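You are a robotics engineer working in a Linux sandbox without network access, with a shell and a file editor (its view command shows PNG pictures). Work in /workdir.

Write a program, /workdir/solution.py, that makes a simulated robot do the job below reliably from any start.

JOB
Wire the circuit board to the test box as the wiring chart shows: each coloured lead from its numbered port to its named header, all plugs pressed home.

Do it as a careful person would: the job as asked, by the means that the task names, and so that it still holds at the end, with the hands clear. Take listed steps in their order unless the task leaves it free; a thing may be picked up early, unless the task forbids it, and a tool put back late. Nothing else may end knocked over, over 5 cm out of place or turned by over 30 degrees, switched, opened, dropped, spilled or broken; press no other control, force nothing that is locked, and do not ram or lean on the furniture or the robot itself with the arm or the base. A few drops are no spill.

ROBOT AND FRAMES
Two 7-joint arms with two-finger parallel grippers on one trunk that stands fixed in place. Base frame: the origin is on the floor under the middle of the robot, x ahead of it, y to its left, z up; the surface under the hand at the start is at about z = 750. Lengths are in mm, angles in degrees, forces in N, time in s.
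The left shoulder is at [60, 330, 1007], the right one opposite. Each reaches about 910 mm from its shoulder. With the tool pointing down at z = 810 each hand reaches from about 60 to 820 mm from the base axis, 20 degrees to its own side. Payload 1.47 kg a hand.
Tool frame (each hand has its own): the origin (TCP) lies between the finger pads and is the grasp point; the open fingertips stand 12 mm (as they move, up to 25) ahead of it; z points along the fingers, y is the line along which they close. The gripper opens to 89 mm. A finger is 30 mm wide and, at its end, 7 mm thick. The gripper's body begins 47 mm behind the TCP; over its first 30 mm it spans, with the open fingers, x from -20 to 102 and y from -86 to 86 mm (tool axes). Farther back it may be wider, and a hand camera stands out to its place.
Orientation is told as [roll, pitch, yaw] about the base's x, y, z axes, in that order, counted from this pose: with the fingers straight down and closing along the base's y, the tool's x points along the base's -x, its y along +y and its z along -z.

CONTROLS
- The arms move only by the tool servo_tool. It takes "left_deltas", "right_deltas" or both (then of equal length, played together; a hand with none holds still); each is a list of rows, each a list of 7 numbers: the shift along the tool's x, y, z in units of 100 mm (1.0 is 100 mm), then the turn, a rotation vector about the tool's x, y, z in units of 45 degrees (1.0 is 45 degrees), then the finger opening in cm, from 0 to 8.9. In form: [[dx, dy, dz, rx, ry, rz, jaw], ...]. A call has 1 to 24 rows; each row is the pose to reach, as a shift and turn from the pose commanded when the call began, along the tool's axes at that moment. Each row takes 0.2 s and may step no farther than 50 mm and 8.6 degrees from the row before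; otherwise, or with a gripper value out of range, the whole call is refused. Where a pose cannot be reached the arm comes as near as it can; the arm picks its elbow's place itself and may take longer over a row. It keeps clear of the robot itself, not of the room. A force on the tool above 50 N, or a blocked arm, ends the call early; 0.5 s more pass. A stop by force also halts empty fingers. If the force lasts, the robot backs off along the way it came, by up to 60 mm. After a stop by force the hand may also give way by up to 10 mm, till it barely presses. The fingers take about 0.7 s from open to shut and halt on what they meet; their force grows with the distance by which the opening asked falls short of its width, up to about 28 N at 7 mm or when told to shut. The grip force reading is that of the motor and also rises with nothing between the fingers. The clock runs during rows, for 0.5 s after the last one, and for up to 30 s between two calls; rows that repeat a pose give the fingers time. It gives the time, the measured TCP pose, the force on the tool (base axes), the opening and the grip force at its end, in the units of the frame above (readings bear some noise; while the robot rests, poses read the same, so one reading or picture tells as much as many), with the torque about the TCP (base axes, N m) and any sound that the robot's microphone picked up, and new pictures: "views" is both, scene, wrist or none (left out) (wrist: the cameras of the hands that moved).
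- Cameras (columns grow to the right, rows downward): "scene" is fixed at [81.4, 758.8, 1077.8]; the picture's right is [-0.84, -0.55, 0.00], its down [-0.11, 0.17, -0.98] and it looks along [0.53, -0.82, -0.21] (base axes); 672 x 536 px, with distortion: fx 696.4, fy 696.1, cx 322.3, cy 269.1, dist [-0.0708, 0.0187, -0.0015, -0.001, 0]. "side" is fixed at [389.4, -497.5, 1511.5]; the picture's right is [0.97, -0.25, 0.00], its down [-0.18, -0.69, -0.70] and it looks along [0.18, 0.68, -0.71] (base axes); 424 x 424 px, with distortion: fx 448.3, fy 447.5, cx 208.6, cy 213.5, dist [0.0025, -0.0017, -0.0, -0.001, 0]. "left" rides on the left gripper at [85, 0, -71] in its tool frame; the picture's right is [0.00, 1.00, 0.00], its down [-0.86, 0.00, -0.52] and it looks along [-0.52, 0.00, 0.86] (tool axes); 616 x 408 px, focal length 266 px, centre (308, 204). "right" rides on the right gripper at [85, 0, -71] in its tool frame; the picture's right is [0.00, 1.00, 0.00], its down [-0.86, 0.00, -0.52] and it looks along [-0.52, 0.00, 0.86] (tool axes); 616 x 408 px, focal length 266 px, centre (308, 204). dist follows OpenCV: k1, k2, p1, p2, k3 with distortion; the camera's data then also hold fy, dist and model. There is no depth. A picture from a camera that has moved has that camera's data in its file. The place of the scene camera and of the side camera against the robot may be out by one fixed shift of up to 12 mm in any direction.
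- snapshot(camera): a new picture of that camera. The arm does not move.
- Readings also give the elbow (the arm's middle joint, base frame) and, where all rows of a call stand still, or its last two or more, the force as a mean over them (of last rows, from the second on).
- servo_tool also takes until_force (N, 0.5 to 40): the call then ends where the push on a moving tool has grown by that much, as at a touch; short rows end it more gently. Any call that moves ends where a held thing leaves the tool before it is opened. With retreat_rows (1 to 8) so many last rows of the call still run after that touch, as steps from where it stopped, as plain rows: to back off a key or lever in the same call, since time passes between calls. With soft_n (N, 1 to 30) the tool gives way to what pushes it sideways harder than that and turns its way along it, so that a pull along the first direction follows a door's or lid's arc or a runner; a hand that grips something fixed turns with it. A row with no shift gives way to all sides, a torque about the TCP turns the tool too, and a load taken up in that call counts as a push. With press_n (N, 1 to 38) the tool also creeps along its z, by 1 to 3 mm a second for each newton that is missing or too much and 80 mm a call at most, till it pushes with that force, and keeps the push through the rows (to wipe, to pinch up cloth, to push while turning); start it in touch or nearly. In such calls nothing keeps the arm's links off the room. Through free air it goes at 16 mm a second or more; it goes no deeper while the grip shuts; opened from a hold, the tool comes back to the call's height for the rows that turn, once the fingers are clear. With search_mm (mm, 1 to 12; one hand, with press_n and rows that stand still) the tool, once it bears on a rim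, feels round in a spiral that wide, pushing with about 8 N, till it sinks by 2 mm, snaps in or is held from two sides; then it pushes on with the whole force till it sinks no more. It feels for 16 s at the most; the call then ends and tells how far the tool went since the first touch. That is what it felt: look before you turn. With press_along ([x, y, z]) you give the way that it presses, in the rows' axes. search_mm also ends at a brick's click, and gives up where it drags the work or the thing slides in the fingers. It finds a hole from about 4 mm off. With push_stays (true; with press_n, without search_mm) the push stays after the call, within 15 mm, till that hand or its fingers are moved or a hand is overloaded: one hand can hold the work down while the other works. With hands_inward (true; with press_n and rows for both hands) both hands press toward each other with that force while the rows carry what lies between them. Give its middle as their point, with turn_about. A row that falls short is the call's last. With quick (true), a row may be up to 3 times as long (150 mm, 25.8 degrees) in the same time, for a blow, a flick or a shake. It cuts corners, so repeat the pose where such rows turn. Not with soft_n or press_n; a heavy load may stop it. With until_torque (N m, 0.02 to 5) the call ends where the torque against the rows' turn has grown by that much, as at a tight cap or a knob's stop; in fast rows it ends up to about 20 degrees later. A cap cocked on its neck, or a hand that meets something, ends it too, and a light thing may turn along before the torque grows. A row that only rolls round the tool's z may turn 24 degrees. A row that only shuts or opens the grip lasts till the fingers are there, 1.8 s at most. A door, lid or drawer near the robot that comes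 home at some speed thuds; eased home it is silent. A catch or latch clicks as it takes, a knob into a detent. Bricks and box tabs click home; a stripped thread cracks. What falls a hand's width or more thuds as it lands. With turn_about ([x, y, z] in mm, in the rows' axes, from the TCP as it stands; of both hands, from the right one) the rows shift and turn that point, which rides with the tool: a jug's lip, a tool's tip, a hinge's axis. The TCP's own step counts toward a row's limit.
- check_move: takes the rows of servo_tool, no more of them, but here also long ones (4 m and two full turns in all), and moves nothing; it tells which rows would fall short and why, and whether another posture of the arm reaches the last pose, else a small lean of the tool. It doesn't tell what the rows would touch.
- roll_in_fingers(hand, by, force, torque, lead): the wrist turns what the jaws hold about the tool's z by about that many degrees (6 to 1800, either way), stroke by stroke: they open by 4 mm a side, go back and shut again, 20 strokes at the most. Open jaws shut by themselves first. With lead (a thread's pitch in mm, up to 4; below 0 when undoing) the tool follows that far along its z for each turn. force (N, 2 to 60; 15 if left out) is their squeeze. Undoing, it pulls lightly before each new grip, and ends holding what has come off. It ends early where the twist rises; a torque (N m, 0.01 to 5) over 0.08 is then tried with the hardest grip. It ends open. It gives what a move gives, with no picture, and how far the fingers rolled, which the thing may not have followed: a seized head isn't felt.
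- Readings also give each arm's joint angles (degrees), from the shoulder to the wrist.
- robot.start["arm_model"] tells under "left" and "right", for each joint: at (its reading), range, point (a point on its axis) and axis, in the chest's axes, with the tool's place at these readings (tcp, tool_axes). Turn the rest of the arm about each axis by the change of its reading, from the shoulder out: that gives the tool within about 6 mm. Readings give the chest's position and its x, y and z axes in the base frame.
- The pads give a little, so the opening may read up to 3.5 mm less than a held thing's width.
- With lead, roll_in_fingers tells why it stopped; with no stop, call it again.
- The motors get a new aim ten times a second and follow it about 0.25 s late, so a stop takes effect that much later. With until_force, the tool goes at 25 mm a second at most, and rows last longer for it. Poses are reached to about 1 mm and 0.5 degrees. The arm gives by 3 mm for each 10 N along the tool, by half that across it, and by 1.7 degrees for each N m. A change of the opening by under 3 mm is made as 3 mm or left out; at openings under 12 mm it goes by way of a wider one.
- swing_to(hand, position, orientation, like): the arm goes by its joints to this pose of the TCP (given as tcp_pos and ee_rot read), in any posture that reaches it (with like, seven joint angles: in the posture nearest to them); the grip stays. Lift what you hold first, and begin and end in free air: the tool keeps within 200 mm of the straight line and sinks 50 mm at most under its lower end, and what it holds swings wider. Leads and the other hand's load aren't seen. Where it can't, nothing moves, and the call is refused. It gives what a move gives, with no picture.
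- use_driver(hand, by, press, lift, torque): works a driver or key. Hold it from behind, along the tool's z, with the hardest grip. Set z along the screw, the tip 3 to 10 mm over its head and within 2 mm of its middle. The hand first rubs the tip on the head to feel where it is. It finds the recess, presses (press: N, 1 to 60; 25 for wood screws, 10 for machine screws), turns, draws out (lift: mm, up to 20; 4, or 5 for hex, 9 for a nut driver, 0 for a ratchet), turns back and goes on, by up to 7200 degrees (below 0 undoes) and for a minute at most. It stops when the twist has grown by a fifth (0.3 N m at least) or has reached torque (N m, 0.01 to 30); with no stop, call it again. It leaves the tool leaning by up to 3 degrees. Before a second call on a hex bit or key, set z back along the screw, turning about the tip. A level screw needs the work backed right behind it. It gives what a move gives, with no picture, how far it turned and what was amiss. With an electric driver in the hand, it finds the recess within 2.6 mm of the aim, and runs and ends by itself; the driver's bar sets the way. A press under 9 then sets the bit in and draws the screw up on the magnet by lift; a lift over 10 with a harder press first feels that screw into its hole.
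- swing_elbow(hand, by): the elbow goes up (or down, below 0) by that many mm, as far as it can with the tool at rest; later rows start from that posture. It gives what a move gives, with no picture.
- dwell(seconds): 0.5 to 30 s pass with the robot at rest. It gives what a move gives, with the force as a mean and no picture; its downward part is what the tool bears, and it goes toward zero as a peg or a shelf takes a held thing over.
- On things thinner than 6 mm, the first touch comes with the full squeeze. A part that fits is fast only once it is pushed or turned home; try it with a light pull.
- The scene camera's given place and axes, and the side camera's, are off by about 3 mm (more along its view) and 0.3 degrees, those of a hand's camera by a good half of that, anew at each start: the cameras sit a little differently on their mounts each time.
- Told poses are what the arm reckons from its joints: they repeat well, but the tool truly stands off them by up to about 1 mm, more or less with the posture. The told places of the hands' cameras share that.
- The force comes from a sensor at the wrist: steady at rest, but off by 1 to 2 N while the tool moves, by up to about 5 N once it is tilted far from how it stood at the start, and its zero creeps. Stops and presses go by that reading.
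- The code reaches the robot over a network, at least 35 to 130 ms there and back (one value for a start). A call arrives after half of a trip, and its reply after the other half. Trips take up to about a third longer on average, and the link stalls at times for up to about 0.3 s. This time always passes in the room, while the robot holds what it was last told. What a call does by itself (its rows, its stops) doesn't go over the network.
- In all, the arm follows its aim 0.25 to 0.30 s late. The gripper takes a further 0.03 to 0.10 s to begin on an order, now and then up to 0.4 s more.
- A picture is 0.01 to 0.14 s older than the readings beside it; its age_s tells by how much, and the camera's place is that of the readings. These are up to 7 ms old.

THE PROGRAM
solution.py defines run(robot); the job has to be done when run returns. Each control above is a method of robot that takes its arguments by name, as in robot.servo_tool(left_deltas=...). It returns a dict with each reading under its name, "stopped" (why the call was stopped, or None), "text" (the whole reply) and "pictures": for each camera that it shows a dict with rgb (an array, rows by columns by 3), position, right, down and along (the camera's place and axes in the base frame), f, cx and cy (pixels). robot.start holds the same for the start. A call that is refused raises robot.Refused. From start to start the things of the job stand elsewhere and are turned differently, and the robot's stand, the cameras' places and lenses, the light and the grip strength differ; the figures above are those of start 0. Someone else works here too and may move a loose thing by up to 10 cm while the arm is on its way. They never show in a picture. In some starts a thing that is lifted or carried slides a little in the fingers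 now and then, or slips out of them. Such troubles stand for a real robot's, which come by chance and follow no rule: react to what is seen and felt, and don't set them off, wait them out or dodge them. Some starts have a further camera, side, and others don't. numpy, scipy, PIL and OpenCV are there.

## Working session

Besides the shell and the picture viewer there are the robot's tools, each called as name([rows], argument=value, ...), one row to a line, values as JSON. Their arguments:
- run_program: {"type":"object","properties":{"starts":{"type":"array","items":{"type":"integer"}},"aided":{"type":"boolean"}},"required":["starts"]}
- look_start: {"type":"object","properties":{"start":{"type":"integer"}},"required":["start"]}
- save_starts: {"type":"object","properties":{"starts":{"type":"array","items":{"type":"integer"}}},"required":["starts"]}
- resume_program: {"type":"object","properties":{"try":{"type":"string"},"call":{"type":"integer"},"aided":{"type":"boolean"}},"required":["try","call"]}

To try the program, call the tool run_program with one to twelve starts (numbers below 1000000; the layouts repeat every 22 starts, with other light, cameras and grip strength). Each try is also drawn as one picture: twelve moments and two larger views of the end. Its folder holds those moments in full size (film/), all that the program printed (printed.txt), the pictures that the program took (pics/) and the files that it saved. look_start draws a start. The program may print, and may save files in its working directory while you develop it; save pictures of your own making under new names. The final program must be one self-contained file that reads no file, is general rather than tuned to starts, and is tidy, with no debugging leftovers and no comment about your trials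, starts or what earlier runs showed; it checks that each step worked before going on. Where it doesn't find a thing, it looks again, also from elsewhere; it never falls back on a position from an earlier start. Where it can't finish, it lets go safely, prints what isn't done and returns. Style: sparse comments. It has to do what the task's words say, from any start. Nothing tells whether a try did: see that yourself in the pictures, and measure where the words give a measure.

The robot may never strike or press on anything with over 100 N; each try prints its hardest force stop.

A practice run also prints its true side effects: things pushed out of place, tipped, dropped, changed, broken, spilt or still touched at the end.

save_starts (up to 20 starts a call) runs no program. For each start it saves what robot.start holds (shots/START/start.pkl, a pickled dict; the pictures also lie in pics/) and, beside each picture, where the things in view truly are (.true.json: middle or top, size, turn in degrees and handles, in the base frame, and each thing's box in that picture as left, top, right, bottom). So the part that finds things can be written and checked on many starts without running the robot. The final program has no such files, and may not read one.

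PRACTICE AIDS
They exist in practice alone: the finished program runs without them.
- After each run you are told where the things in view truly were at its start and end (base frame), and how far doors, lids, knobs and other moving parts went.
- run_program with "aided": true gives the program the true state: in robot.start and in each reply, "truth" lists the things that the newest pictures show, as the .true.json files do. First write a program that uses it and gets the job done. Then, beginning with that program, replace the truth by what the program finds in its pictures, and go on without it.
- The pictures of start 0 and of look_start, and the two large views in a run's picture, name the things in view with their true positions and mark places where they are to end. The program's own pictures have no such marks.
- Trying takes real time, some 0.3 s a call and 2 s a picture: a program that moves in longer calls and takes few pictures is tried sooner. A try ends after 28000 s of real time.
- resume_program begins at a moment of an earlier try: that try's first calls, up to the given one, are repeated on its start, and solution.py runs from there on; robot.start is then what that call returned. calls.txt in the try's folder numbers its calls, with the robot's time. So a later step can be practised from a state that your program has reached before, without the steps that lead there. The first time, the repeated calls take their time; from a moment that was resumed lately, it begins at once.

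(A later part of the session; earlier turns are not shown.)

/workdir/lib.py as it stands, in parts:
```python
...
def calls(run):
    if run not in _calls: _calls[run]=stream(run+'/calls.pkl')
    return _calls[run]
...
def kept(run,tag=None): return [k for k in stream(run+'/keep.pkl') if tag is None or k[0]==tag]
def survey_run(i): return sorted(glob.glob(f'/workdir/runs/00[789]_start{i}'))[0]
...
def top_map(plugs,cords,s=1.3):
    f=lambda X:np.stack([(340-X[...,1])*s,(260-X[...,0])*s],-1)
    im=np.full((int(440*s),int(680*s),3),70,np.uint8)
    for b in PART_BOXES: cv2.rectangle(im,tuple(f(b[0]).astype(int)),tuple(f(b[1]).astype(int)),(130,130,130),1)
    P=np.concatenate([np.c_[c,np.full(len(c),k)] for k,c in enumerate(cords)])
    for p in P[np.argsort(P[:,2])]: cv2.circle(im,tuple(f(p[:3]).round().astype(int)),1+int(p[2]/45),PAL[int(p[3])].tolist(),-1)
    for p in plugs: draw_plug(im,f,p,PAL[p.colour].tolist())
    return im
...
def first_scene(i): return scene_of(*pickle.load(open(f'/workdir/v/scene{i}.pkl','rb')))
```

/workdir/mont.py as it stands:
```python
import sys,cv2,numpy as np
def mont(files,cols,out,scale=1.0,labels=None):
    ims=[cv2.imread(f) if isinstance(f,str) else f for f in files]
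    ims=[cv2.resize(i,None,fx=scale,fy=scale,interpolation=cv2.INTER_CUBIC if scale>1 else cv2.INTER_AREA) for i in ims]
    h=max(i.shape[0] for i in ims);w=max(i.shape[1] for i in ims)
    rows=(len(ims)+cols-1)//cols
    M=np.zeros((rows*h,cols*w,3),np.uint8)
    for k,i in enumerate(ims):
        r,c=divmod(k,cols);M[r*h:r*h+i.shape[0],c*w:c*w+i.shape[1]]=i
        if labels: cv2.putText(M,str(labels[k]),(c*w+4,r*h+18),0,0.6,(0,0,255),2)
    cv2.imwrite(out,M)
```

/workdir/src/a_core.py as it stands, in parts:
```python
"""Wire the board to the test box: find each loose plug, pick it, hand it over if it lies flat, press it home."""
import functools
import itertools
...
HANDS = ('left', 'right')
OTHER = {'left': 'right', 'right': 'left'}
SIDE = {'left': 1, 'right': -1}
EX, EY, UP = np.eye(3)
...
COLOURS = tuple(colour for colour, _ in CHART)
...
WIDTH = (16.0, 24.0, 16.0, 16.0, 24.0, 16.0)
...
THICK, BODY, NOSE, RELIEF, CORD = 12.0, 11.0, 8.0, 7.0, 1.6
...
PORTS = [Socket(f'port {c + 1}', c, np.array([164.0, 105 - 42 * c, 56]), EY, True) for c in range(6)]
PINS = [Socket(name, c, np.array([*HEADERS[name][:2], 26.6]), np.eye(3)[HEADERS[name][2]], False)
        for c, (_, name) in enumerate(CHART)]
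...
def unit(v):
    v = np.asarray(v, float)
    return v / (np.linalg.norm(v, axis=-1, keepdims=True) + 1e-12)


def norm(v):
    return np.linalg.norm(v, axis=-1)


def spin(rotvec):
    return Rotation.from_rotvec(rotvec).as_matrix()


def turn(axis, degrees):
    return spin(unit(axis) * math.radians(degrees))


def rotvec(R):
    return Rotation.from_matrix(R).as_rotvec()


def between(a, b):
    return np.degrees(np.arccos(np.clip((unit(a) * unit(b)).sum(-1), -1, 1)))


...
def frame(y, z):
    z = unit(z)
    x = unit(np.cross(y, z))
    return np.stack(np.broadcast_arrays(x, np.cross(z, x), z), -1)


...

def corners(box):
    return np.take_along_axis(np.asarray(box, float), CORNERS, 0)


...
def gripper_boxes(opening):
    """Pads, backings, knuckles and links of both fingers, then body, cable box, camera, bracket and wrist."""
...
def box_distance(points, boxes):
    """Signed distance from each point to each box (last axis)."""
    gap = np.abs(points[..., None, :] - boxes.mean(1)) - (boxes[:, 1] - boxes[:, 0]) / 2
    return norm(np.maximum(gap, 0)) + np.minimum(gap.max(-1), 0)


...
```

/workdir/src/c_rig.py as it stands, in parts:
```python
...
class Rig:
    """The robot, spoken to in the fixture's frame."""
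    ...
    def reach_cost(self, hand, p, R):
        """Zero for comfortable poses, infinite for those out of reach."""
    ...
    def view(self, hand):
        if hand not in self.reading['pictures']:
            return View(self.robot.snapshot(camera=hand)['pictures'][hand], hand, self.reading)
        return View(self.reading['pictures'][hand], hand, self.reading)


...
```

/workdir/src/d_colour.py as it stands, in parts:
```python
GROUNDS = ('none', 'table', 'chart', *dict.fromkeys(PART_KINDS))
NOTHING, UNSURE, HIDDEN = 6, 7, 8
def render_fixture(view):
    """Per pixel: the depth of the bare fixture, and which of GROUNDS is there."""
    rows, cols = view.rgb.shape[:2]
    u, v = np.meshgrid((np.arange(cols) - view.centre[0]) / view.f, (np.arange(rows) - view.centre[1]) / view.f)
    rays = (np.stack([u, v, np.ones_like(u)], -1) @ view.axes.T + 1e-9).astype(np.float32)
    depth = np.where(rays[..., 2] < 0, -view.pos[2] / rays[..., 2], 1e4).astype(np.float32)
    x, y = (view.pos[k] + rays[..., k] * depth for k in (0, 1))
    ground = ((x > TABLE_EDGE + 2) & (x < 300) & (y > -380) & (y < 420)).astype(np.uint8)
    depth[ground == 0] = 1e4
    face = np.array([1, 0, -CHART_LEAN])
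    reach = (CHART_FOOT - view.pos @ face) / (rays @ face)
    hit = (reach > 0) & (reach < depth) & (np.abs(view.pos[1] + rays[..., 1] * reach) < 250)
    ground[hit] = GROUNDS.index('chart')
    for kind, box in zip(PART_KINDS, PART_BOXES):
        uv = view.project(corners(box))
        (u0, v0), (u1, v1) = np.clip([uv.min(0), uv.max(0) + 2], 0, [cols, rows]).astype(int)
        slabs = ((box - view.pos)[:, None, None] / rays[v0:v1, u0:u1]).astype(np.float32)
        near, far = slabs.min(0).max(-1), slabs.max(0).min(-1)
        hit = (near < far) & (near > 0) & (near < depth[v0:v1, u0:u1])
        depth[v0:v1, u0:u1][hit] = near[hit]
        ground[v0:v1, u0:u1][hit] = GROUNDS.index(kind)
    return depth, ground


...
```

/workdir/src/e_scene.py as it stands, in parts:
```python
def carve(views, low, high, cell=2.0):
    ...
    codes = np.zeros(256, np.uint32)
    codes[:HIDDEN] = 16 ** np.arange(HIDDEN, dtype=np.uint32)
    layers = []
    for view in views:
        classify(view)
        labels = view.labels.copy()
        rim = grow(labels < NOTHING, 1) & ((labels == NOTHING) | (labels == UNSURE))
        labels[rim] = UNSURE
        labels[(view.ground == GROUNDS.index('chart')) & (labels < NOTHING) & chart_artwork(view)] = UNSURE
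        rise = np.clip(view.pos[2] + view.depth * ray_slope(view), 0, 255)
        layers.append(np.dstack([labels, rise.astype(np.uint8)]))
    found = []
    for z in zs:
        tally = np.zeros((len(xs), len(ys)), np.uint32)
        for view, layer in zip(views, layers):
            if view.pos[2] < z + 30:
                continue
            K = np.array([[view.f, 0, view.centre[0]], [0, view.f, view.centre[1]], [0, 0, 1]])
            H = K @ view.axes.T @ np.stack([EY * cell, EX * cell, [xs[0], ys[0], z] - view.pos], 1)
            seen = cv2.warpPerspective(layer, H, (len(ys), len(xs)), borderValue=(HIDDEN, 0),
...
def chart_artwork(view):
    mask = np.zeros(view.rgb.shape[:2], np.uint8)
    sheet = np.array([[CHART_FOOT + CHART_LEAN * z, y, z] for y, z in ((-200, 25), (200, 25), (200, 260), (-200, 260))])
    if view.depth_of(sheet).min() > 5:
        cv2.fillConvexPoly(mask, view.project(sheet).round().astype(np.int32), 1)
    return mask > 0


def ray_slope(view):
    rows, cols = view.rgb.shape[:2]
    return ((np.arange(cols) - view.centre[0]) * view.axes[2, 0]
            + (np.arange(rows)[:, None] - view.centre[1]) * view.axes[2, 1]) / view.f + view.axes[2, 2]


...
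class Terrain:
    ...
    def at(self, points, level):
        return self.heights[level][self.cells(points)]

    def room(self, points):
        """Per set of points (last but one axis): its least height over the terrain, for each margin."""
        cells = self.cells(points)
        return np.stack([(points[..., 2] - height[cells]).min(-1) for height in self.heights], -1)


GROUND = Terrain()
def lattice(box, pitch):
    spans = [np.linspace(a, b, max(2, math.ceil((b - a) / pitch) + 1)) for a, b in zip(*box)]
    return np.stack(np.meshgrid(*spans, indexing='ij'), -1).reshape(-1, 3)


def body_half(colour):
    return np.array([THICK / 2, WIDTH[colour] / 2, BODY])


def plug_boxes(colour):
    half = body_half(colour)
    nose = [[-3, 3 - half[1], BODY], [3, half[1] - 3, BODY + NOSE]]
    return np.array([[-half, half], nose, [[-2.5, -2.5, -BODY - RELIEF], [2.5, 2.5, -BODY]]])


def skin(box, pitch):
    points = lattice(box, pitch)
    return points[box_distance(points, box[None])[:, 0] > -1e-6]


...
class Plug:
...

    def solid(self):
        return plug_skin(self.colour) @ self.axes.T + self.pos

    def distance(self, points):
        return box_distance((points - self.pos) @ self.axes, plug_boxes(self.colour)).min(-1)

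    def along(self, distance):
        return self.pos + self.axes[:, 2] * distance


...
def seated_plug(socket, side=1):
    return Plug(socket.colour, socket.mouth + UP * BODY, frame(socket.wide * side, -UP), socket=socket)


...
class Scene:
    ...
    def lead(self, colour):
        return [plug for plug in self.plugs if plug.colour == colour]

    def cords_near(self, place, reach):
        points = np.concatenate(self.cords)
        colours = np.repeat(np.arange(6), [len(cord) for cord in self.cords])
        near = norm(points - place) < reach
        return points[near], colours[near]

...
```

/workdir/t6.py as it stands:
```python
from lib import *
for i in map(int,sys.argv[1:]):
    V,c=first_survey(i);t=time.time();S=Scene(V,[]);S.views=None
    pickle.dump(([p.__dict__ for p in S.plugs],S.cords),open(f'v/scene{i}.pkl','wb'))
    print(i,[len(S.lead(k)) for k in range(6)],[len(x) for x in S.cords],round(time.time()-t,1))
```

```bash
cd /workdir; export OMP_NUM_THREADS=1 OPENBLAS_NUM_THREADS=1
python - <<'E'
import re
s=open('src/e_scene.py').read()
s=s.replace("""        labels[(view.ground == GROUNDS.index('chart')) & (labels < NOTHING) & chart_artwork(view)] = UNSURE
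        rise = np.clip(view.pos[2] + view.depth * ray_slope(view), 0, 255)
""","""        rise = np.clip(view.pos[2] + view.depth * ray_slope(view), 0, 255)
        labels[(view.ground == GROUNDS.index('chart')) & (rise > 30) & (labels < NOTHING)] = UNSURE
""")
s=re.sub(r"def chart_artwork.*?return mask > 0\n\n\n","",s,flags=re.S)
open('src/e_scene.py','w').write(s)
s=open('src/d_colour.py').read()
s=s.replace("""    hit = (reach > 0) & (reach < depth) & (np.abs(view.pos[1] + rays[..., 1] * reach) < 250)
    ground[hit] = GROUNDS.index('chart')
""","""    y, z = (view.pos[k] + rays[..., k] * reach for k in (1, 2))
    hit = (reach > 0) & (z > 0) & (np.abs(y) < 250)
    ground[hit], depth[hit] = GROUNDS.index('chart'), reach[hit]
""")
open('src/d_colour.py','w').write(s)
E
(python t6.py 0 1 2 3 4 5 6 7 8 9 10 > v/o1.txt & python t6.py 11 12 13 14 15 16 17 18 19 20 21 > v/o2.txt; wait); cat v/o1.txt v/o2.txt
cat > t9.py <<'E'
from lib import *
ims=[]
for i in map(int,sys.argv[1:]):
    S=first_scene(i);ims.append(top_map(S.plugs,S.cords,1.1))
mont(ims,2,'v/a.png',labels=sys.argv[1:])
E
python t9.py 3 13 15 18
```

```text
0 [2, 2, 2, 2, 2, 2] [98, 120, 107, 96, 123, 175] 4.4
1 [2, 2, 2, 2, 2, 2] [290, 137, 108, 26, 120, 175] 4.6
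2 [2, 2, 2, 2, 2, 2] [113, 117, 98, 91, 143, 142] 4.3
3 [2, 2, 2, 2, 2, 2] [116, 121, 102, 95, 138, 123] 4.2
4 [2, 2, 2, 2, 2, 2] [117, 107, 104, 104, 212, 131] 3.6
5 [2, 2, 2, 2, 2, 2] [138, 112, 106, 111, 113, 163] 4.4
6 [2, 2, 2, 2, 2, 2] [103, 146, 105, 114, 114, 161] 5.2
7 [2, 2, 2, 2, 2, 2] [110, 99, 115, 233, 164, 153] 3.4
8 [2, 2, 2, 2, 2, 2] [109, 102, 105, 81, 153, 160] 3.9
9 [2, 2, 2, 2, 2, 2] [125, 122, 136, 113, 123, 216] 4.7
10 [2, 2, 2, 2, 2, 2] [84, 137, 111, 60, 124, 162] 3.4
11 [2, 2, 2, 2, 2, 2] [115, 138, 125, 98, 162, 115] 5.0
12 [2, 2, 2, 2, 2, 2] [173, 112, 99, 110, 138, 130] 5.5
13 [2, 2, 2, 2, 2, 2] [110, 59, 109, 107, 113, 150] 4.3
14 [2, 2, 2, 2, 2, 2] [381, 110, 126, 98, 130, 122] 4.0
15 [2, 2, 2, 1, 2, 2] [104, 122, 84, 107, 172, 130] 4.7
16 [2, 2, 2, 2, 2, 2] [106, 109, 114, 136, 140, 125] 5.1
17 [2, 2, 2, 2, 2, 2] [105, 127, 108, 46, 152, 119] 4.3
18 [2, 2, 2, 2, 2, 2] [100, 111, 104, 63, 411, 126] 4.0
19 [2, 2, 2, 2, 2, 2] [109, 95, 115, 110, 168, 160] 5.9
20 [2, 2, 2, 2, 2, 2] [91, 144, 93, 155, 132, 174] 4.1
21 [2, 2, 2, 2, 2, 2] [123, 115, 102, 152, 108, 123] 4.5
```

View /workdir/v/a.png

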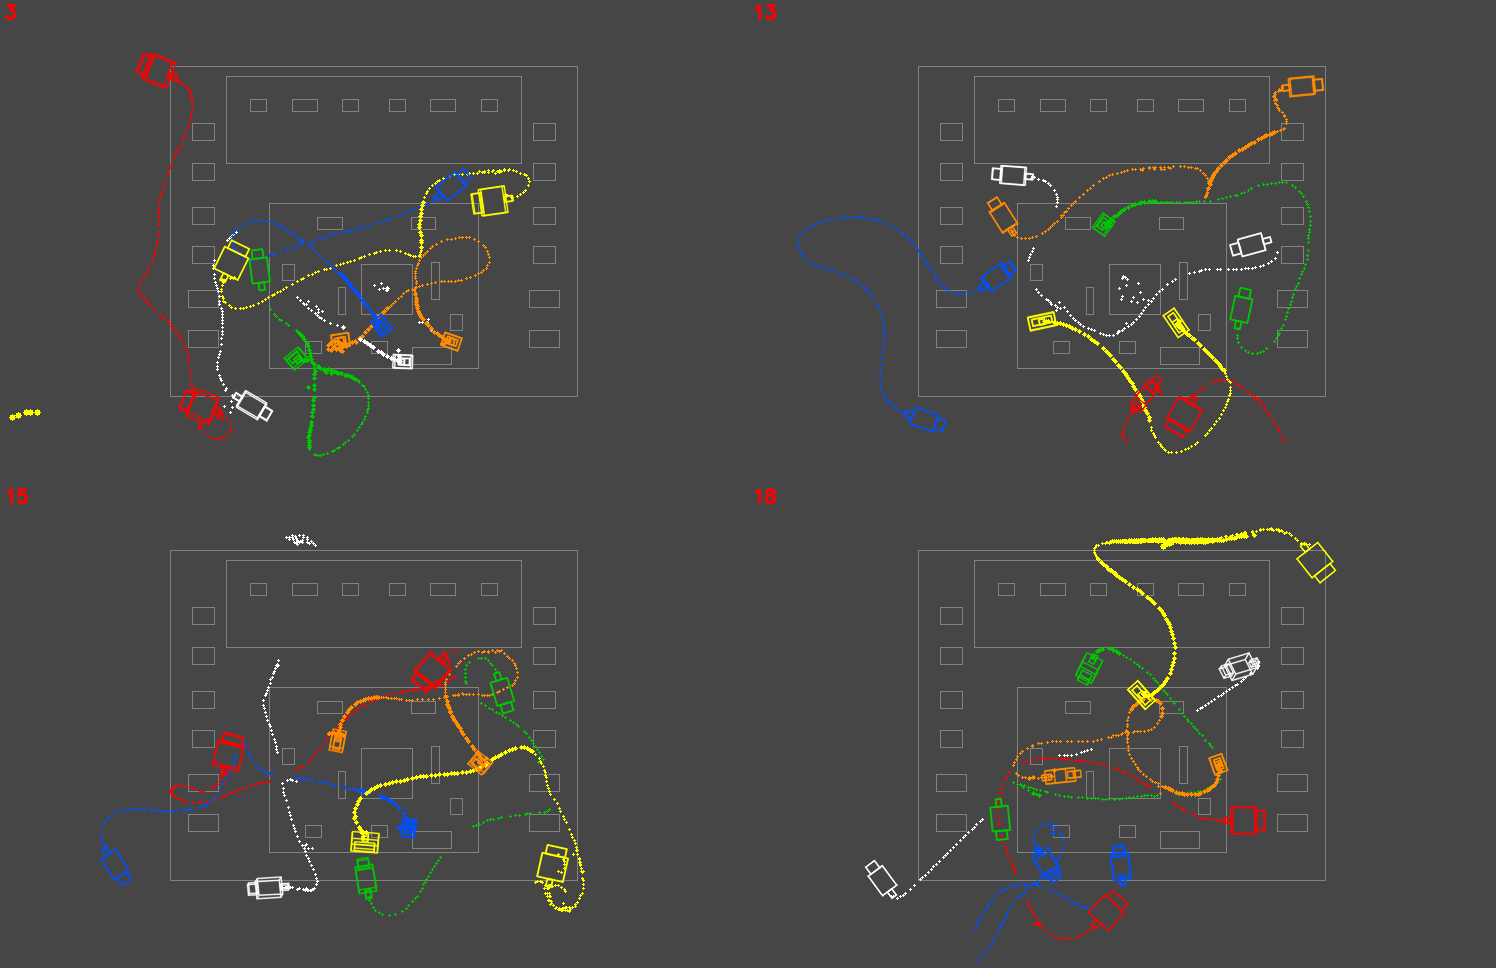

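```bash
cd /workdir; export OMP_NUM_THREADS=1 OPENBLAS_NUM_THREADS=1
python - <<'E'
s=open('src/a_core.py').read()
s=s.replace('''def corners(box):''','''def chain(a, b):
    """Pose b, given in the frame of pose a, in the frame that a is given in."""
    return a[0] + (a[1] @ b[0][..., None])[..., 0], a[1] @ b[1]


def inverse(pose):
    back = np.swapaxes(pose[1], -1, -2)
    return -(back @ pose[0][..., None])[..., 0], back


def carried(points, pose):
    return points @ np.swapaxes(pose[1], -1, -2) + pose[0][..., None, :]


def shifted(pose, offset):
    return pose[0] + pose[1] @ np.asarray(offset, float), pose[1]


def ramp(value):
    return np.clip(value, 0, 1)


def corners(box):''')
open('src/a_core.py','w').write(s)
s=open('src/e_scene.py').read()
s=s.replace('''    def solid(self):''','''    @property
    def pose(self):
        return self.pos, self.axes

    def solid(self):''')
open('src/e_scene.py','w').write(s)
E
cat > src/f_plan.py <<'E'
TIP, PAD = 24.9, 15.0
HALF_TURN = np.diag([-1.0, -1.0, 1.0])
PAD_OUTLINE = np.array([[x, 0, TIP] for x in np.arange(-PAD, PAD + 1, 2)]
                       + [[x, 0, TIP - back] for x in (-PAD, PAD) for back in np.arange(2, 60, 2)])


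class Grips:
    """Poses of the shut tool in a plug's frame, with the pad area on the body and the length left free at each end."""

    def __init__(self, colour, pos, axes):
        self.colour, self.pos, self.axes = colour, np.reshape(pos, (-1, 3)), np.reshape(axes, (-1, 3, 3))
        wide = np.abs(self.axes[:, 1, 1]) > 0.707
        self.width = np.where(wide, WIDTH[colour], THICK)
        side, half = np.where(wide[:, None], EX, EY), np.where(wide, THICK, WIDTH[colour])[:, None] / 2
        u, v = (a.ravel() for a in np.meshgrid(np.linspace(-1, 1, 13)[1::2], np.linspace(-1, 1, 23)[1::2]))
        face = side[:, None] * (half * u)[..., None] + UP * BODY * v[:, None]
        local = (face - self.pos[:, None]) @ self.axes
        covered = ramp((PAD - np.abs(local[..., 0])) / 2 + 0.5) * ramp((TIP - local[..., 2]) / 2 + 0.5)
        self.area = covered.mean(1) * 4 * half[:, 0] * BODY
        outline = carried(PAD_OUTLINE, self.pose)
        near = np.abs((outline * side[:, None]).sum(-1)) < half + 8
        self.rear = np.where(near, outline[..., 2], 99).min(1) + BODY
        self.front = BODY - np.where(near, outline[..., 2], -99).max(1)

    @property
    def pose(self):
        return self.pos, self.axes

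    def __len__(self):
        return len(self.pos)

    def __getitem__(self, index):
        part = copy.copy(self)
        index = np.atleast_1d(index)
        for name in ('pos', 'axes', 'width', 'area', 'rear', 'front'):
            setattr(part, name, getattr(self, name)[index])
        return part

    def both_ways(self):
        """Each grip twice, the second time with the camera on the other side."""
        part = self[np.repeat(np.arange(len(self)), 2)]
        part.axes[1::2] = part.axes[1::2] @ HALF_TURN
        return part

    def single(self):
        return self.pos[0], self.axes[0]

    def angle(self):
        return between(self.axes[:, :, 2], UP)


@functools.cache
def grip_table(width, axis):
    """All useful grips that close along this axis of a plug, and the number of each one's direction."""
    y = np.eye(3)[axis]
    direction, shift, depth = (a.ravel() for a in np.meshgrid(np.arange(36), np.arange(-24, 25, 2),
                                                              np.arange(-6, 12.1, 1.5)))
    axes = spin(y * np.radians(direction * 10)[:, None]) @ frame(y, UP)
    pos = axes[:, :, 0] * shift[:, None] + axes[:, :, 2] * (depth - TIP)[:, None]
    grips = Grips(WIDTH.index(width), pos, axes)
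    return grips[grips.area >= 45], direction[grips.area >= 45]


@functools.cache
def finger_cloud(width, opening):
    """The space that the fingertips sweep while they close."""
    ys = np.linspace(width / 2 + 1, opening / 2 + 7, 4)
    end = [[x, y, TIP] for x in np.linspace(-PAD, PAD, 7) for y in ys]
    sides = [[x, y, TIP - back] for x, y in itertools.product((-PAD, 0, PAD), ys[[0, -1]]) for back in (5, 10, 17, 26, 36)]
    backing = [[x, ys[-1] + 6, TIP - back] for x in (-8, 8) for back in (10, 20, 32)]
    points = np.array(end + sides + backing)
    return np.concatenate([points, points * [1, -1, 1]])


@functools.cache
def hand_cloud(opening):
    points = np.concatenate([skin(box, 16) for box in gripper_boxes(opening)[4:]])
    return points[points[:, 2] > -200]


def finger_cost(terrain, pose, width, opening):
    room = terrain.room(carried(finger_cloud(width, opening), pose), (1, 2, 3))
    return np.where(room[:, 0] < 0.9, np.inf, (room[:, 1:] < 0.9) @ [1.0, 0.5] + ramp(1.8 - room[:, 0]) * 0.4)


def cords_within(cords, pose, opening):
    """How many cord points the hand behind the pads would have to push aside."""
    boxes = gripper_boxes(opening)[4:]
    boxes = np.array([[boxes[:4, 0].min(0), boxes[:4, 1].max(0)], *boxes[4:8]]) + [[-4], [4]]
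    local = carried(cords[::2], inverse(pose))[..., None, :]
    return ((local > boxes[:, 0]) & (local < boxes[:, 1])).all(-1).any(-1).sum(-1) * 2


def hand_cost(terrain, cords, pose, opening):
    room = terrain.room(carried(hand_cloud(opening), pose), (4,))[:, 0]
    return np.where(room < 5, np.inf, ramp((20 - room) / 15) + np.sqrt(cords_within(cords, pose, opening)) * 0.15)


def tangle_cost(cords, foreign, plug, pose, width, opening):
    """The cost of cords under the fingers, between pad and plug, or caught between the fingers."""
    local = carried(cords, inverse(pose))
    x, y, z = np.abs(local[..., 0]), np.abs(local[..., 1]), local[..., 2]
    swept = ramp((PAD + 2.8 - x) / 2) * ramp((TIP + 2.6 - z) / 2.5) * (z > -45)
    under = ramp((y - opening / 2 + 2.2) / 1.5) * ramp((opening / 2 + 9.5 - y) / 2)
    beside = ramp((y - width / 2 + 1.5) / 1.5) * ramp((opening / 2 + 0.5 - y) / 1.5)
    touching = ramp((12 - plug.distance(cords)) / 5)
    return (swept * (under * (0.15 + 0.25 * touching) + beside * (0.1 + 0.9 * touching)
                     + (y < width / 2) * foreign * 0.25)).sum(-1)


def least_of_each(cost, groups):
    order = np.argsort(cost)
    order = order[np.isfinite(cost[order])]
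    return order[np.unique(groups[order], return_index=True)[1]]


@dataclass
class Seat:
    cost: float
    socket: Socket = None
    plug: Plug = None


@dataclass
class Pick:
    cost: float
    hand: str
    plug: Plug
    grip: Grips
    opening: float
    way: str

    @property
    def pose(self):
        return chain(self.plug.pose, self.grip.single())


@dataclass
class Handover:
    cost: float
    grip: Grips
    plug: tuple
    entry: np.ndarray


class Planner:
    """Chooses grips, handovers and sockets for one scene."""
    TAKE_OPENING = 50

    def __init__(self, rig, scene, setbacks):
        self.rig, self.scene, self.setbacks = rig, scene, setbacks
        self.sites = {}

    def free_sockets(self, colour):
        taken = [plug.socket for plug in self.scene.lead(colour)]
        return [socket for socket in (PINS[colour], PORTS[colour]) if socket not in taken]

    def partner(self, plug):
        return next((other for other in self.scene.lead(plug.colour) if other is not plug), None)

    def anchor(self, plug):
        """Where the plug's cord leads."""
        other = self.partner(plug)
        return other.along(-BODY - RELIEF) if other else np.array([100.0, 0, 40])

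    def site(self, socket, plug):
        """The terrain and cords round a socket once this plug is lifted, and the cost of what lies on it."""
        without = plug if norm(plug.pos - socket.mouth) < 170 else None
        if (socket, without) not in self.sites:
            terrain = self.scene.terrain(socket.mouth, without)
            cords, colours = self.scene.cords_near(socket.mouth, 220)
            cords = cords[colours != socket.colour]
            target = seated_plug(socket)
            local = (cords - socket.mouth) @ target.axes
            over = (np.abs(local[:, :2]) < body_half(socket.colour)[:2] + 1.5).all(1) & (local[:, 2] < 2)
            cost = min(5, (over * np.where(local[:, 2] > -14, 1.0, 0.15)).sum() * 0.9)
            if terrain.at(carried(skin(plug_boxes(socket.colour)[0], 3), target.pose), 1).max() > socket.mouth[2] + 1:
                cost = np.inf
            self.sites[socket, without] = terrain, cords, cost + 1.5 * socket.is_port
        return self.sites[socket, without]

    def seats(self, hand, plug, grips, hang=None):
        """The best way to seat the plug from each grip; hang is the side (tool axes) where the cord leaves the hand."""
        best = [Seat(np.inf) for _ in range(len(grips))]
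        own = ramp((125 - grips.area) / 45) ** 2 * 3 + (grips.angle() / 30) ** 2
        own[(grips.area < 70) | (grips.angle() > 62)] = np.inf
        for socket, side in itertools.product(self.free_sockets(plug.colour), (1, -1)):
            terrain, cords, cost = self.site(socket, plug)
            target = seated_plug(socket, side)
            p, R = chain(target.pose, grips.pose)
            cost = cost + own
            for width in np.unique(grips.width):
                ok = np.isfinite(cost) & (grips.width == width)
                if ok.any():
                    cost[ok] += finger_cost(terrain, (p[ok], R[ok]), width, width + 7)
                    cost[ok] += hand_cost(terrain, cords, (p[ok], R[ok]), width + 7)
            ok = np.isfinite(cost)
            if ok.any():
                cost[ok] += np.maximum(*(self.rig.reach_cost(hand, p[ok] + UP * lift, R[ok]) for lift in (0, 70)))
            if hang is not None:
                onward = unit((self.anchor(plug) - socket.mouth) * [1, 1, 0])
                cost += 0.4 - 0.4 * (R @ np.broadcast_to(hang, p.shape)[..., None])[..., 0] @ onward
            best = [Seat(c, socket, target) if c < seat.cost else seat for c, seat in zip(cost, best)]
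        return best

    def readiness(self, hand, plug):
        """The cost of seating this plug from the best grip that a handover can give."""
        axes = spin(EY * np.radians(np.arange(-30, 31, 10))[:, None])
        grips = Grips(plug.colour, -axes[:, :, 2] * TIP, axes)
        return min(seat.cost for seat in self.seats(hand, plug, grips, -EX))

    def grasps(self, plug):
        """Per direction and kind, the grip that takes the plug best where it lies; with openings and costs."""
        terrain = self.scene.terrain(plug.pos, plug)
        cords, colours = self.scene.cords_near(plug.pos, 60)
        found = []
        for axis in (0, 1):
            grips, direction = grip_table(WIDTH[plug.colour], axis)
            p, R = chain(plug.pose, grips.pose)
            ends = carried(np.array([[x, y * grips.width[0] / 2, TIP] for x in (-PAD, 0, PAD) for y in (-1.5, 1.5)]), (p, R))
            ok = (between(R[:, :, 2], -UP) < 56) & (terrain.room(ends, (0,))[:, 0] > 0.9)
            if not ok.any():
                continue
            grips, direction, pose = grips[ok], direction[ok], (p[ok], R[ok])
            width = grips.width[0]
            openings = width + np.array([5, 8, 13])
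            costs = np.array([finger_cost(terrain, pose, width, opening) + tight
                              + tangle_cost(cords, colours != plug.colour, plug, pose, width, opening)
                              for opening, tight in zip(openings, (1.2, 0.3, 0))])
            cost = costs.min(0) + (between(pose[1][:, :, 2], -UP) / 35) ** 2 + ramp((105 - grips.area) / 60) ** 2 * 2.5
            kinds = (ramp((125 - grips.area) / 45) ** 2 * 3 + ramp(7 - grips.front), spare_cost(grips.rear),
                     spare_cost(grips.front + 2))
            chosen = np.unique(np.concatenate([least_of_each(cost + kind, direction) for kind in kinds]))
            found += [(grips[k], openings[costs[:, k].argmin()], cost[k]) for k in chosen]
        if not found:
            return None
        grips = Grips(plug.colour, [grip.pos for grip, _, _ in found], [grip.axes for grip, _, _ in found]).both_ways()
        openings, cost = np.repeat([row[1:] for row in found], 2, 0).T
        p, R = chain(plug.pose, grips.pose)
        cords = self.scene.cords_near(plug.pos, 220)[0]
        for opening in np.unique(openings):
            ok = openings == opening
            cost[ok] += hand_cost(terrain, cords, (p[ok], R[ok]), opening)
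        ok = np.isfinite(cost)
        return (grips[ok], openings[ok], cost[ok]) if ok.any() else None

    def picks(self, plug):
        """Ways to pick this plug, each with the cost of getting it seated."""
        found = self.grasps(plug)
        if not found:
            return []
        grips, openings, cost = found
        p, R = chain(plug.pose, grips.pose)
        cost = cost + ramp((plug.doubt - 0.75) * 5) * 2 + ramp((0.7 - plug.fit) * 4) * 2
        cost += self.setbacks.cost(plug, p, R)
        ready = {hand: self.readiness(hand, plug) for hand in HANDS}
        picks = []
        for hand in HANDS:
            reach = np.maximum(*(self.rig.reach_cost(hand, p - R[:, :, 2] * back, R) for back in (0, 70)))
            ways = {'direct': np.array([seat.cost for seat in self.seats(hand, plug, grips)]),
                    'pass': ready[OTHER[hand]] + 1.2 + spare_cost(grips.rear) + 1.5 * (grips.axes[:, 2, 0] < -0.3)
                    + (grips.width == THICK),
                    'pass twice': ready[hand] + 4.5 + spare_cost(grips.front + 2),
                    'shift': np.full(len(grips), 14.0)}
            for way, onward in ways.items():
                total = cost + reach + onward
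                k = total.argmin()
                if np.isfinite(total[k]):
                    picks.append(Pick(total[k], hand, plug, grips[k], openings[k], way))
        return sorted(picks, key=lambda pick: pick.cost)

    def takes(self, held, to_seat):
        """Grips that the other hand can take beside the one held, with the offsets that it can come in from."""
        giver = [carried(cloud, held.single()) for cloud in
                 (np.concatenate([skin(box, 3) for box in gripper_boxes(held.width[0])[:2]]), hand_cloud(held.width[0]))]
        pads = giver[0][norm(giver[0]) < 42]
        found = []
        for axis in (0, 1):
            grips, direction = grip_table(WIDTH[held.colour], axis)
            wanted = grips.angle() < 42 if to_seat else (grips.angle() > 85) & (grips.rear > 11)
            ok = wanted & (between(grips.axes[:, :, 2], held.axes[0, :, 2]) > 55) & (grips.area > 60)
            ok &= np.abs((grips.pos * grips.axes[:, :, 0]).sum(1)) < (9 if to_seat else 25)
            grips, direction = grips[ok], direction[ok]
            if not len(grips):
                continue
            swept = np.array([[[-PAD, grips.width[0] / 2, -40], [PAD, self.TAKE_OPENING / 2 + 7, TIP]]])
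            local = carried(pads, inverse(grips.pose))
            local[..., 1] = np.abs(local[..., 1])
            gap = box_distance(local, swept)[..., 0].min(1)
            cost = np.where(gap < 1.2, np.inf, ramp(2.2 - gap) - grips.area / 60)
            cost += np.abs((grips.pos * grips.axes[:, :, 0]).sum(1)) / 30 if to_seat else spare_cost(grips.rear)
            for k in least_of_each(cost, direction):
                for grip in (grips[k].both_ways()[way] for way in (0, 1)):
                    entries = [entry for entry in ([30, 0, -3], [-30, 0, -3], [0, 0, -30])
                               if self.passes(giver, grip.single(), np.array(entry))]
                    found += [(grip, np.array(entry, float)) for entry in entries]
        return found

    def passes(self, giver, pose, entry):
        boxes = gripper_boxes(self.TAKE_OPENING)
        for offset in (entry * 0, entry * 0.3, entry * 0.6, entry, entry - UP * 35):
            back = inverse(shifted(pose, offset))
            if box_distance(carried(giver[0][::3], back), boxes[:2]).min() < 0.5:
                return False
            if box_distance(carried(giver[1], back), boxes).min() < 8:
                return False
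        return True

    def handover(self, hand, plug, held, to_seat):
        """Where and how the other hand takes the plug over."""
        taker = OTHER[hand]
        takes = self.takes(held, to_seat)
        if not takes:
            return None
        grips = Grips(plug.colour, [grip.pos for grip, _ in takes], [grip.axes for grip, _ in takes])
        entries = np.array([entry for _, entry in takes])
        cost = (entries[:, 0] == 0) * 1.5 + (entries[:, 0] < 0) * 0.8
        goal = self.rig.pose(hand)[0]
        if to_seat:
            seats = self.seats(taker, plug, grips, -EX * np.sign(entries[:, :1]))
            cost += [seat.cost for seat in seats]
            goal = (seats[cost.argmin()].socket or PINS[plug.colour]).mouth
        else:
            cost += ramp((105 - grips.area) / 60) ** 2 * 2.5 + spare_cost(grips.rear)
        options = [self.meeting(hand, plug, held, grips[k], entries[k], goal, cost[k])
                   for k in np.argsort(cost)[:4] if cost[k] < cost.min() + 3]
        return min(filter(None, options), key=lambda option: option.cost, default=None)

    def meeting(self, hand, plug, held, grip, entry, goal, cost):
        """The plug's pose in the air that suits both arms and lets the cord hang clear of the taking fingers."""
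        anchor, here = self.anchor(plug), self.rig.pose(hand)[0]
        places = lattice([[-150, -250, 150], [150, 250, 250]], 50)
        cords = np.concatenate([np.zeros((1, 3))] + [c for k, c in enumerate(self.scene.cords) if k != plug.colour])
        crowd = cKDTree(cords).query_ball_point(places, 75, return_length=True)
        fixed = self.partner(plug) is not None and self.partner(plug).socket is not None
        stretch = norm(places - anchor)
        place_cost = ((norm(places - here) + norm(places - goal)) / 300 + np.sqrt(crowd) * 0.3
                      + np.maximum(stretch - 200, 0) / (20 if fixed else 80))
        place_cost[(stretch > 265) & fixed] = np.inf
        across = unit(grip.axes[0, :, 2] - held.axes[0, :, 2]) * SIDE[hand]
        local = frame(np.cross(across, held.axes[0, :, 2] + held.axes[0, :, 0] * 0.01), across)
        heading = -math.degrees(self.rig.calibration.state[15])
        turns = np.array([turn(UP, heading + yaw) @ turn(EX, tilt) @ turn(EY, roll) @ frame(EX, EY) @ local.T
                          for yaw in range(-75, 76, 15) for tilt in (-20, 0, 20) for roll in range(0, 360, 30)])
        tools = {hand: turns @ held.axes[0], OTHER[hand]: turns @ grip.axes[0]}
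        tilts = np.array([between(R[:, :, 2], -UP) for R in tools.values()])
        turn_cost = np.where(tilts.max(0) > 100, np.inf, ((tilts / 60) ** 2).sum(0))
        turn_cost += ((turns @ across) @ self.rig.calibration.axes()[0]) ** 2
        turn_cost += norm(rotvec(tools[hand] @ self.rig.pose(hand)[1].T)) * 0.15
        best = None
        for count, k in enumerate(np.argsort(place_cost)[:120]):
            if not np.isfinite(place_cost[k]) or (best and (count > 12 or cost + place_cost[k] + 1 > best.cost)):
                break
            hang = (0.7 * unit(anchor - places[k]) - UP) @ tools[OTHER[hand]]
            total = cost + place_cost[k] + turn_cost + 1.5 * (1 + unit(hang[:, :2]) @ unit(entry[:2]))
            some = np.argsort(total)[:40]
            total = total[some]
            for h, g in ((hand, held), (OTHER[hand], grip)):
                pose = chain((places[k], turns[some]), g.single())
                total += self.rig.reach_cost(h, *pose)
                total += np.where(GROUND.room(carried(hand_cloud(30), pose), (4,))[:, 0] < 40, np.inf, 0)
            if total.min() < (best.cost if best else np.inf):
                best = Handover(total.min(), grip, (places[k], turns[some[total.argmin()]]), entry)
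        return best


def spare_cost(length):
    """The cost of leaving only this much of the body to the other hand."""
    return np.where(length < 10, np.inf, np.maximum(13.5 - length, 0) ** 2 * 0.25)


class Setbacks:
    """Picks that came to nothing, so that others are preferred."""

    def __init__(self):
        self.picks = []

    def cost(self, plug, p, R):
        cost = np.zeros(len(p))
        for pick in self.picks:
            if pick.plug.colour == plug.colour:
                same = norm(pick.plug.pos - plug.pos) < 12
                alike = (norm(p - pick.pose[0]) < 9) & (np.abs(R[:, :, 1] @ pick.pose[1][:, 1]) > 0.9)
                cost += 0.5 + same * (1.5 + 2.5 * alike)
        return cost
E
python - <<'E'
s=open('/workdir/src/e_scene.py').read()
s=s.replace('''    def room(self, points):
        """Per set of points (last but one axis): its least height over the terrain, for each margin."""
        cells = self.cells(points)
        return np.stack([(points[..., 2] - height[cells]).min(-1) for height in self.heights], -1)''','''    def room(self, points, levels):
        """Per set of points (last but one axis): its least height over the terrain, for some of the margins."""
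        cells = self.cells(points)
        return np.stack([(points[..., 2] - self.heights[level][cells]).min(-1) for level in levels], -1)''')
open('/workdir/src/e_scene.py','w').write(s)
s=open('/workdir/src/a_core.py').read()
s=s.replace("import functools","import copy\nimport functools")
open('/workdir/src/a_core.py','w').write(s)
E
cat >> lib.py <<'E'
class FakeRobot:
    def __init__(self,start): self.start=start
def fake_rig(run,state,reading=None):
    rig=Rig(FakeRobot(calls(run)[0][3]));rig.calibration.state=state.copy()
    if reading: rig.reading=reading
    return rig
def first_planner(i):
    run=survey_run(i);d=kept(run,'survey')[0][2]
    return Planner(fake_rig(run,d['state']),first_scene(i),Setbacks())
def tell(k):
    g=k.grip;return f"{k.cost:.1f} {k.hand[0]} {k.way} w{g.width[0]:.0f} o{k.opening:.0f} a{g.area[0]:.0f} r{g.rear[0]:.0f} f{g.front[0]:.0f} ang{g.angle()[0]:.0f} tilt{between(k.pose[1][:,2],-UP):.0f}"
E
cat > t10.py <<'E'
from lib import *
import collections
C=collections.Counter();A=[]
for i in map(int,sys.argv[1:]):
    P=first_planner(i);t=time.time()
    for p in P.scene.plugs:
        K=P.picks(p);C[K[0].way if K else None]+=1;A.append(K[0].cost if K else 99)
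        if len(sys.argv)<4 or not K: print(i,COLOURS[p.colour],p.pos.round(),np.degrees(np.arcsin(p.axes[2])).round(),' | '.join(tell(k) for k in K[:2]))
    print(i,round(time.time()-t,1),np.sort(A[-len(P.scene.plugs):]).round(1))
print(C)
E
python t10.py 3 13
```

```text
3 blue [ 91. -70.  15.] [-85.   2.  -4.] 22.5 r shift w16 o21 a48 r-14 f6 ang90 tilt5 | 24.6 l shift w16 o21 a48 r-14 f6 ang90 tilt5
3 blue [-35.  -6.  35.] [  1.  -2. -88.] 5.4 l direct w12 o20 a127 r-48 f12 ang0 tilt2 | 6.3 r direct w12 o20 a133 r-49 f10 ang10 tilt8
3 red [196. 196.  10.] [-71.  -7. -17.] 4.9 l direct w24 o37 a134 r-15 f-2 ang40 tilt33 | 7.4 l pass twice w24 o37 a79 r-21 f10 ang80 tilt10
3 red [-109.  156.   11.] [-74. -15.   6.] 8.8 r pass w24 o29 a72 r14 f-22 ang90 tilt16 | 10.2 l pass w24 o29 a72 r14 f-22 ang90 tilt16
3 green [-66.  71.  35.] [  6.  -2. -84.] 4.1 l direct w16 o29 a146 r-51 f8 ang20 tilt14 | 6.5 r pass w16 o29 a186 r15 f7 ang0 tilt6
3 green [ 15. 104.  14.] [-88.   0.  -2.] 
3 white [-68. -26.  35.] [ -0.   5. -85.] 3.0 l direct w16 o29 a113 r-49 f8 ang20 tilt20 | 4.2 r direct w16 o29 a111 r-51 f8 ang30 tilt30
3 white [-108.  112.   12.] [-81.   8.  -5.] 6.2 l pass w16 o29 a90 r12 f-20 ang90 tilt9 | 7.0 r pass w16 o29 a90 r12 f-20 ang90 tilt9
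3 yellow [  78. -108.   16.] [-79.  -0.  11.] 5.5 r pass w24 o32 a45 r12 f-20 ang90 tilt11 | 15.8 l shift w24 o32 a131 r-7 f-5 ang110 tilt9
3 yellow [ 21. 130.  14.] [-89.   1.   1.] 
3 orange [-50. -70.  35.] [  1.   0. -89.] 1.1 l direct w12 o25 a127 r-53 f13 ang10 tilt10 | 1.1 r direct w12 o25 a127 r-53 f13 ang10 tilt10
3 orange [-49.  31.  35.] [ -1.  -1. -88.] 9.3 r direct w16 o24 a132 r-51 f9 ang20 tilt19 | 10.2 l direct w16 o24 a123 r-51 f8 ang30 tilt31
3 3.7 [ 1.1  3.   4.1  4.9  5.4  5.5  6.2  8.8  9.3 22.5 99.  99. ]
13 blue [  8. 115.  16.] [-79.   0. -11.] 4.2 l direct w16 o29 a134 r-15 f-2 ang40 tilt39 | 7.2 l pass twice w16 o29 a88 r-24 f10 ang70 tilt9
13 blue [-121.  180.    6.] [-89.  -0.   0.] 3.2 l pass w16 o24 a84 r14 f-22 ang90 tilt1 | 3.4 r pass w16 o24 a84 r14 f-22 ang90 tilt1
13 red [-116.  -56.    7.] [-84.   0.  -6.] 9.7 l pass twice w24 o32 a54 r-18 f10 ang90 tilt6 | 9.7 r pass twice w24 o32 a54 r-18 f10 ang90 tilt6
13 red [-99. -20.  23.] [  0. -69. -21.] 4.7 l direct w12 o25 a132 r-52 f10 ang40 tilt29 | 5.3 r direct w12 o25 a132 r-52 f10 ang40 tilt29
13 green [56. 17. 35.] [ -5.  -0. -85.] 1.3 l direct w12 o25 a175 r-48 f8 ang10 tilt11 | 1.3 r direct w12 o25 a175 r-48 f8 ang10 tilt11
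13 green [ -21. -108.   14.] [-90.  -0.   0.] 16.1 l shift w16 o29 a66 r0 f-8 ang90 tilt0 | 16.1 r shift w16 o29 a66 r0 f-8 ang90 tilt0
13 white [  38. -117.   14.] [-89.   1.  -0.] 6.8 r direct w16 o29 a109 r-6 f-8 ang50 tilt40 | 12.1 l pass twice w16 o29 a46 r-21 f10 ang110 tilt20
13 white [101.  99.  15.] [-84.  -1.  -6.] 
13 yellow [-33. -49.  35.] [ -1.   0. -89.] 4.7 r direct w24 o37 a112 r-53 f11 ang20 tilt21 | 5.7 l direct w24 o37 a103 r-54 f11 ang30 tilt31
13 yellow [-32.  73.  35.] [ -2.  -0. -88.] 4.0 l direct w24 o37 a132 r-51 f8 ang30 tilt28 | 4.4 r direct w24 o37 a113 r-48 f8 ang20 tilt22
13 orange [ 63. 108.  15.] [-85.  -0.  -5.] 16.1 l shift w16 o29 a66 r-4 f-4 ang90 tilt5 | 18.6 r shift w16 o29 a72 r4 f-16 ang50 tilt35
13 orange [ 182. -163.   16.] [-82.  -4.  -6.] 
13 2.7 [ 1.3  3.2  4.   4.2  4.7  4.7  6.8  9.7 16.1 16.1 99.  99. ]
Counter({'direct': 12, 'pass': 4, None: 4, 'shift': 3, 'pass twice': 1})
```

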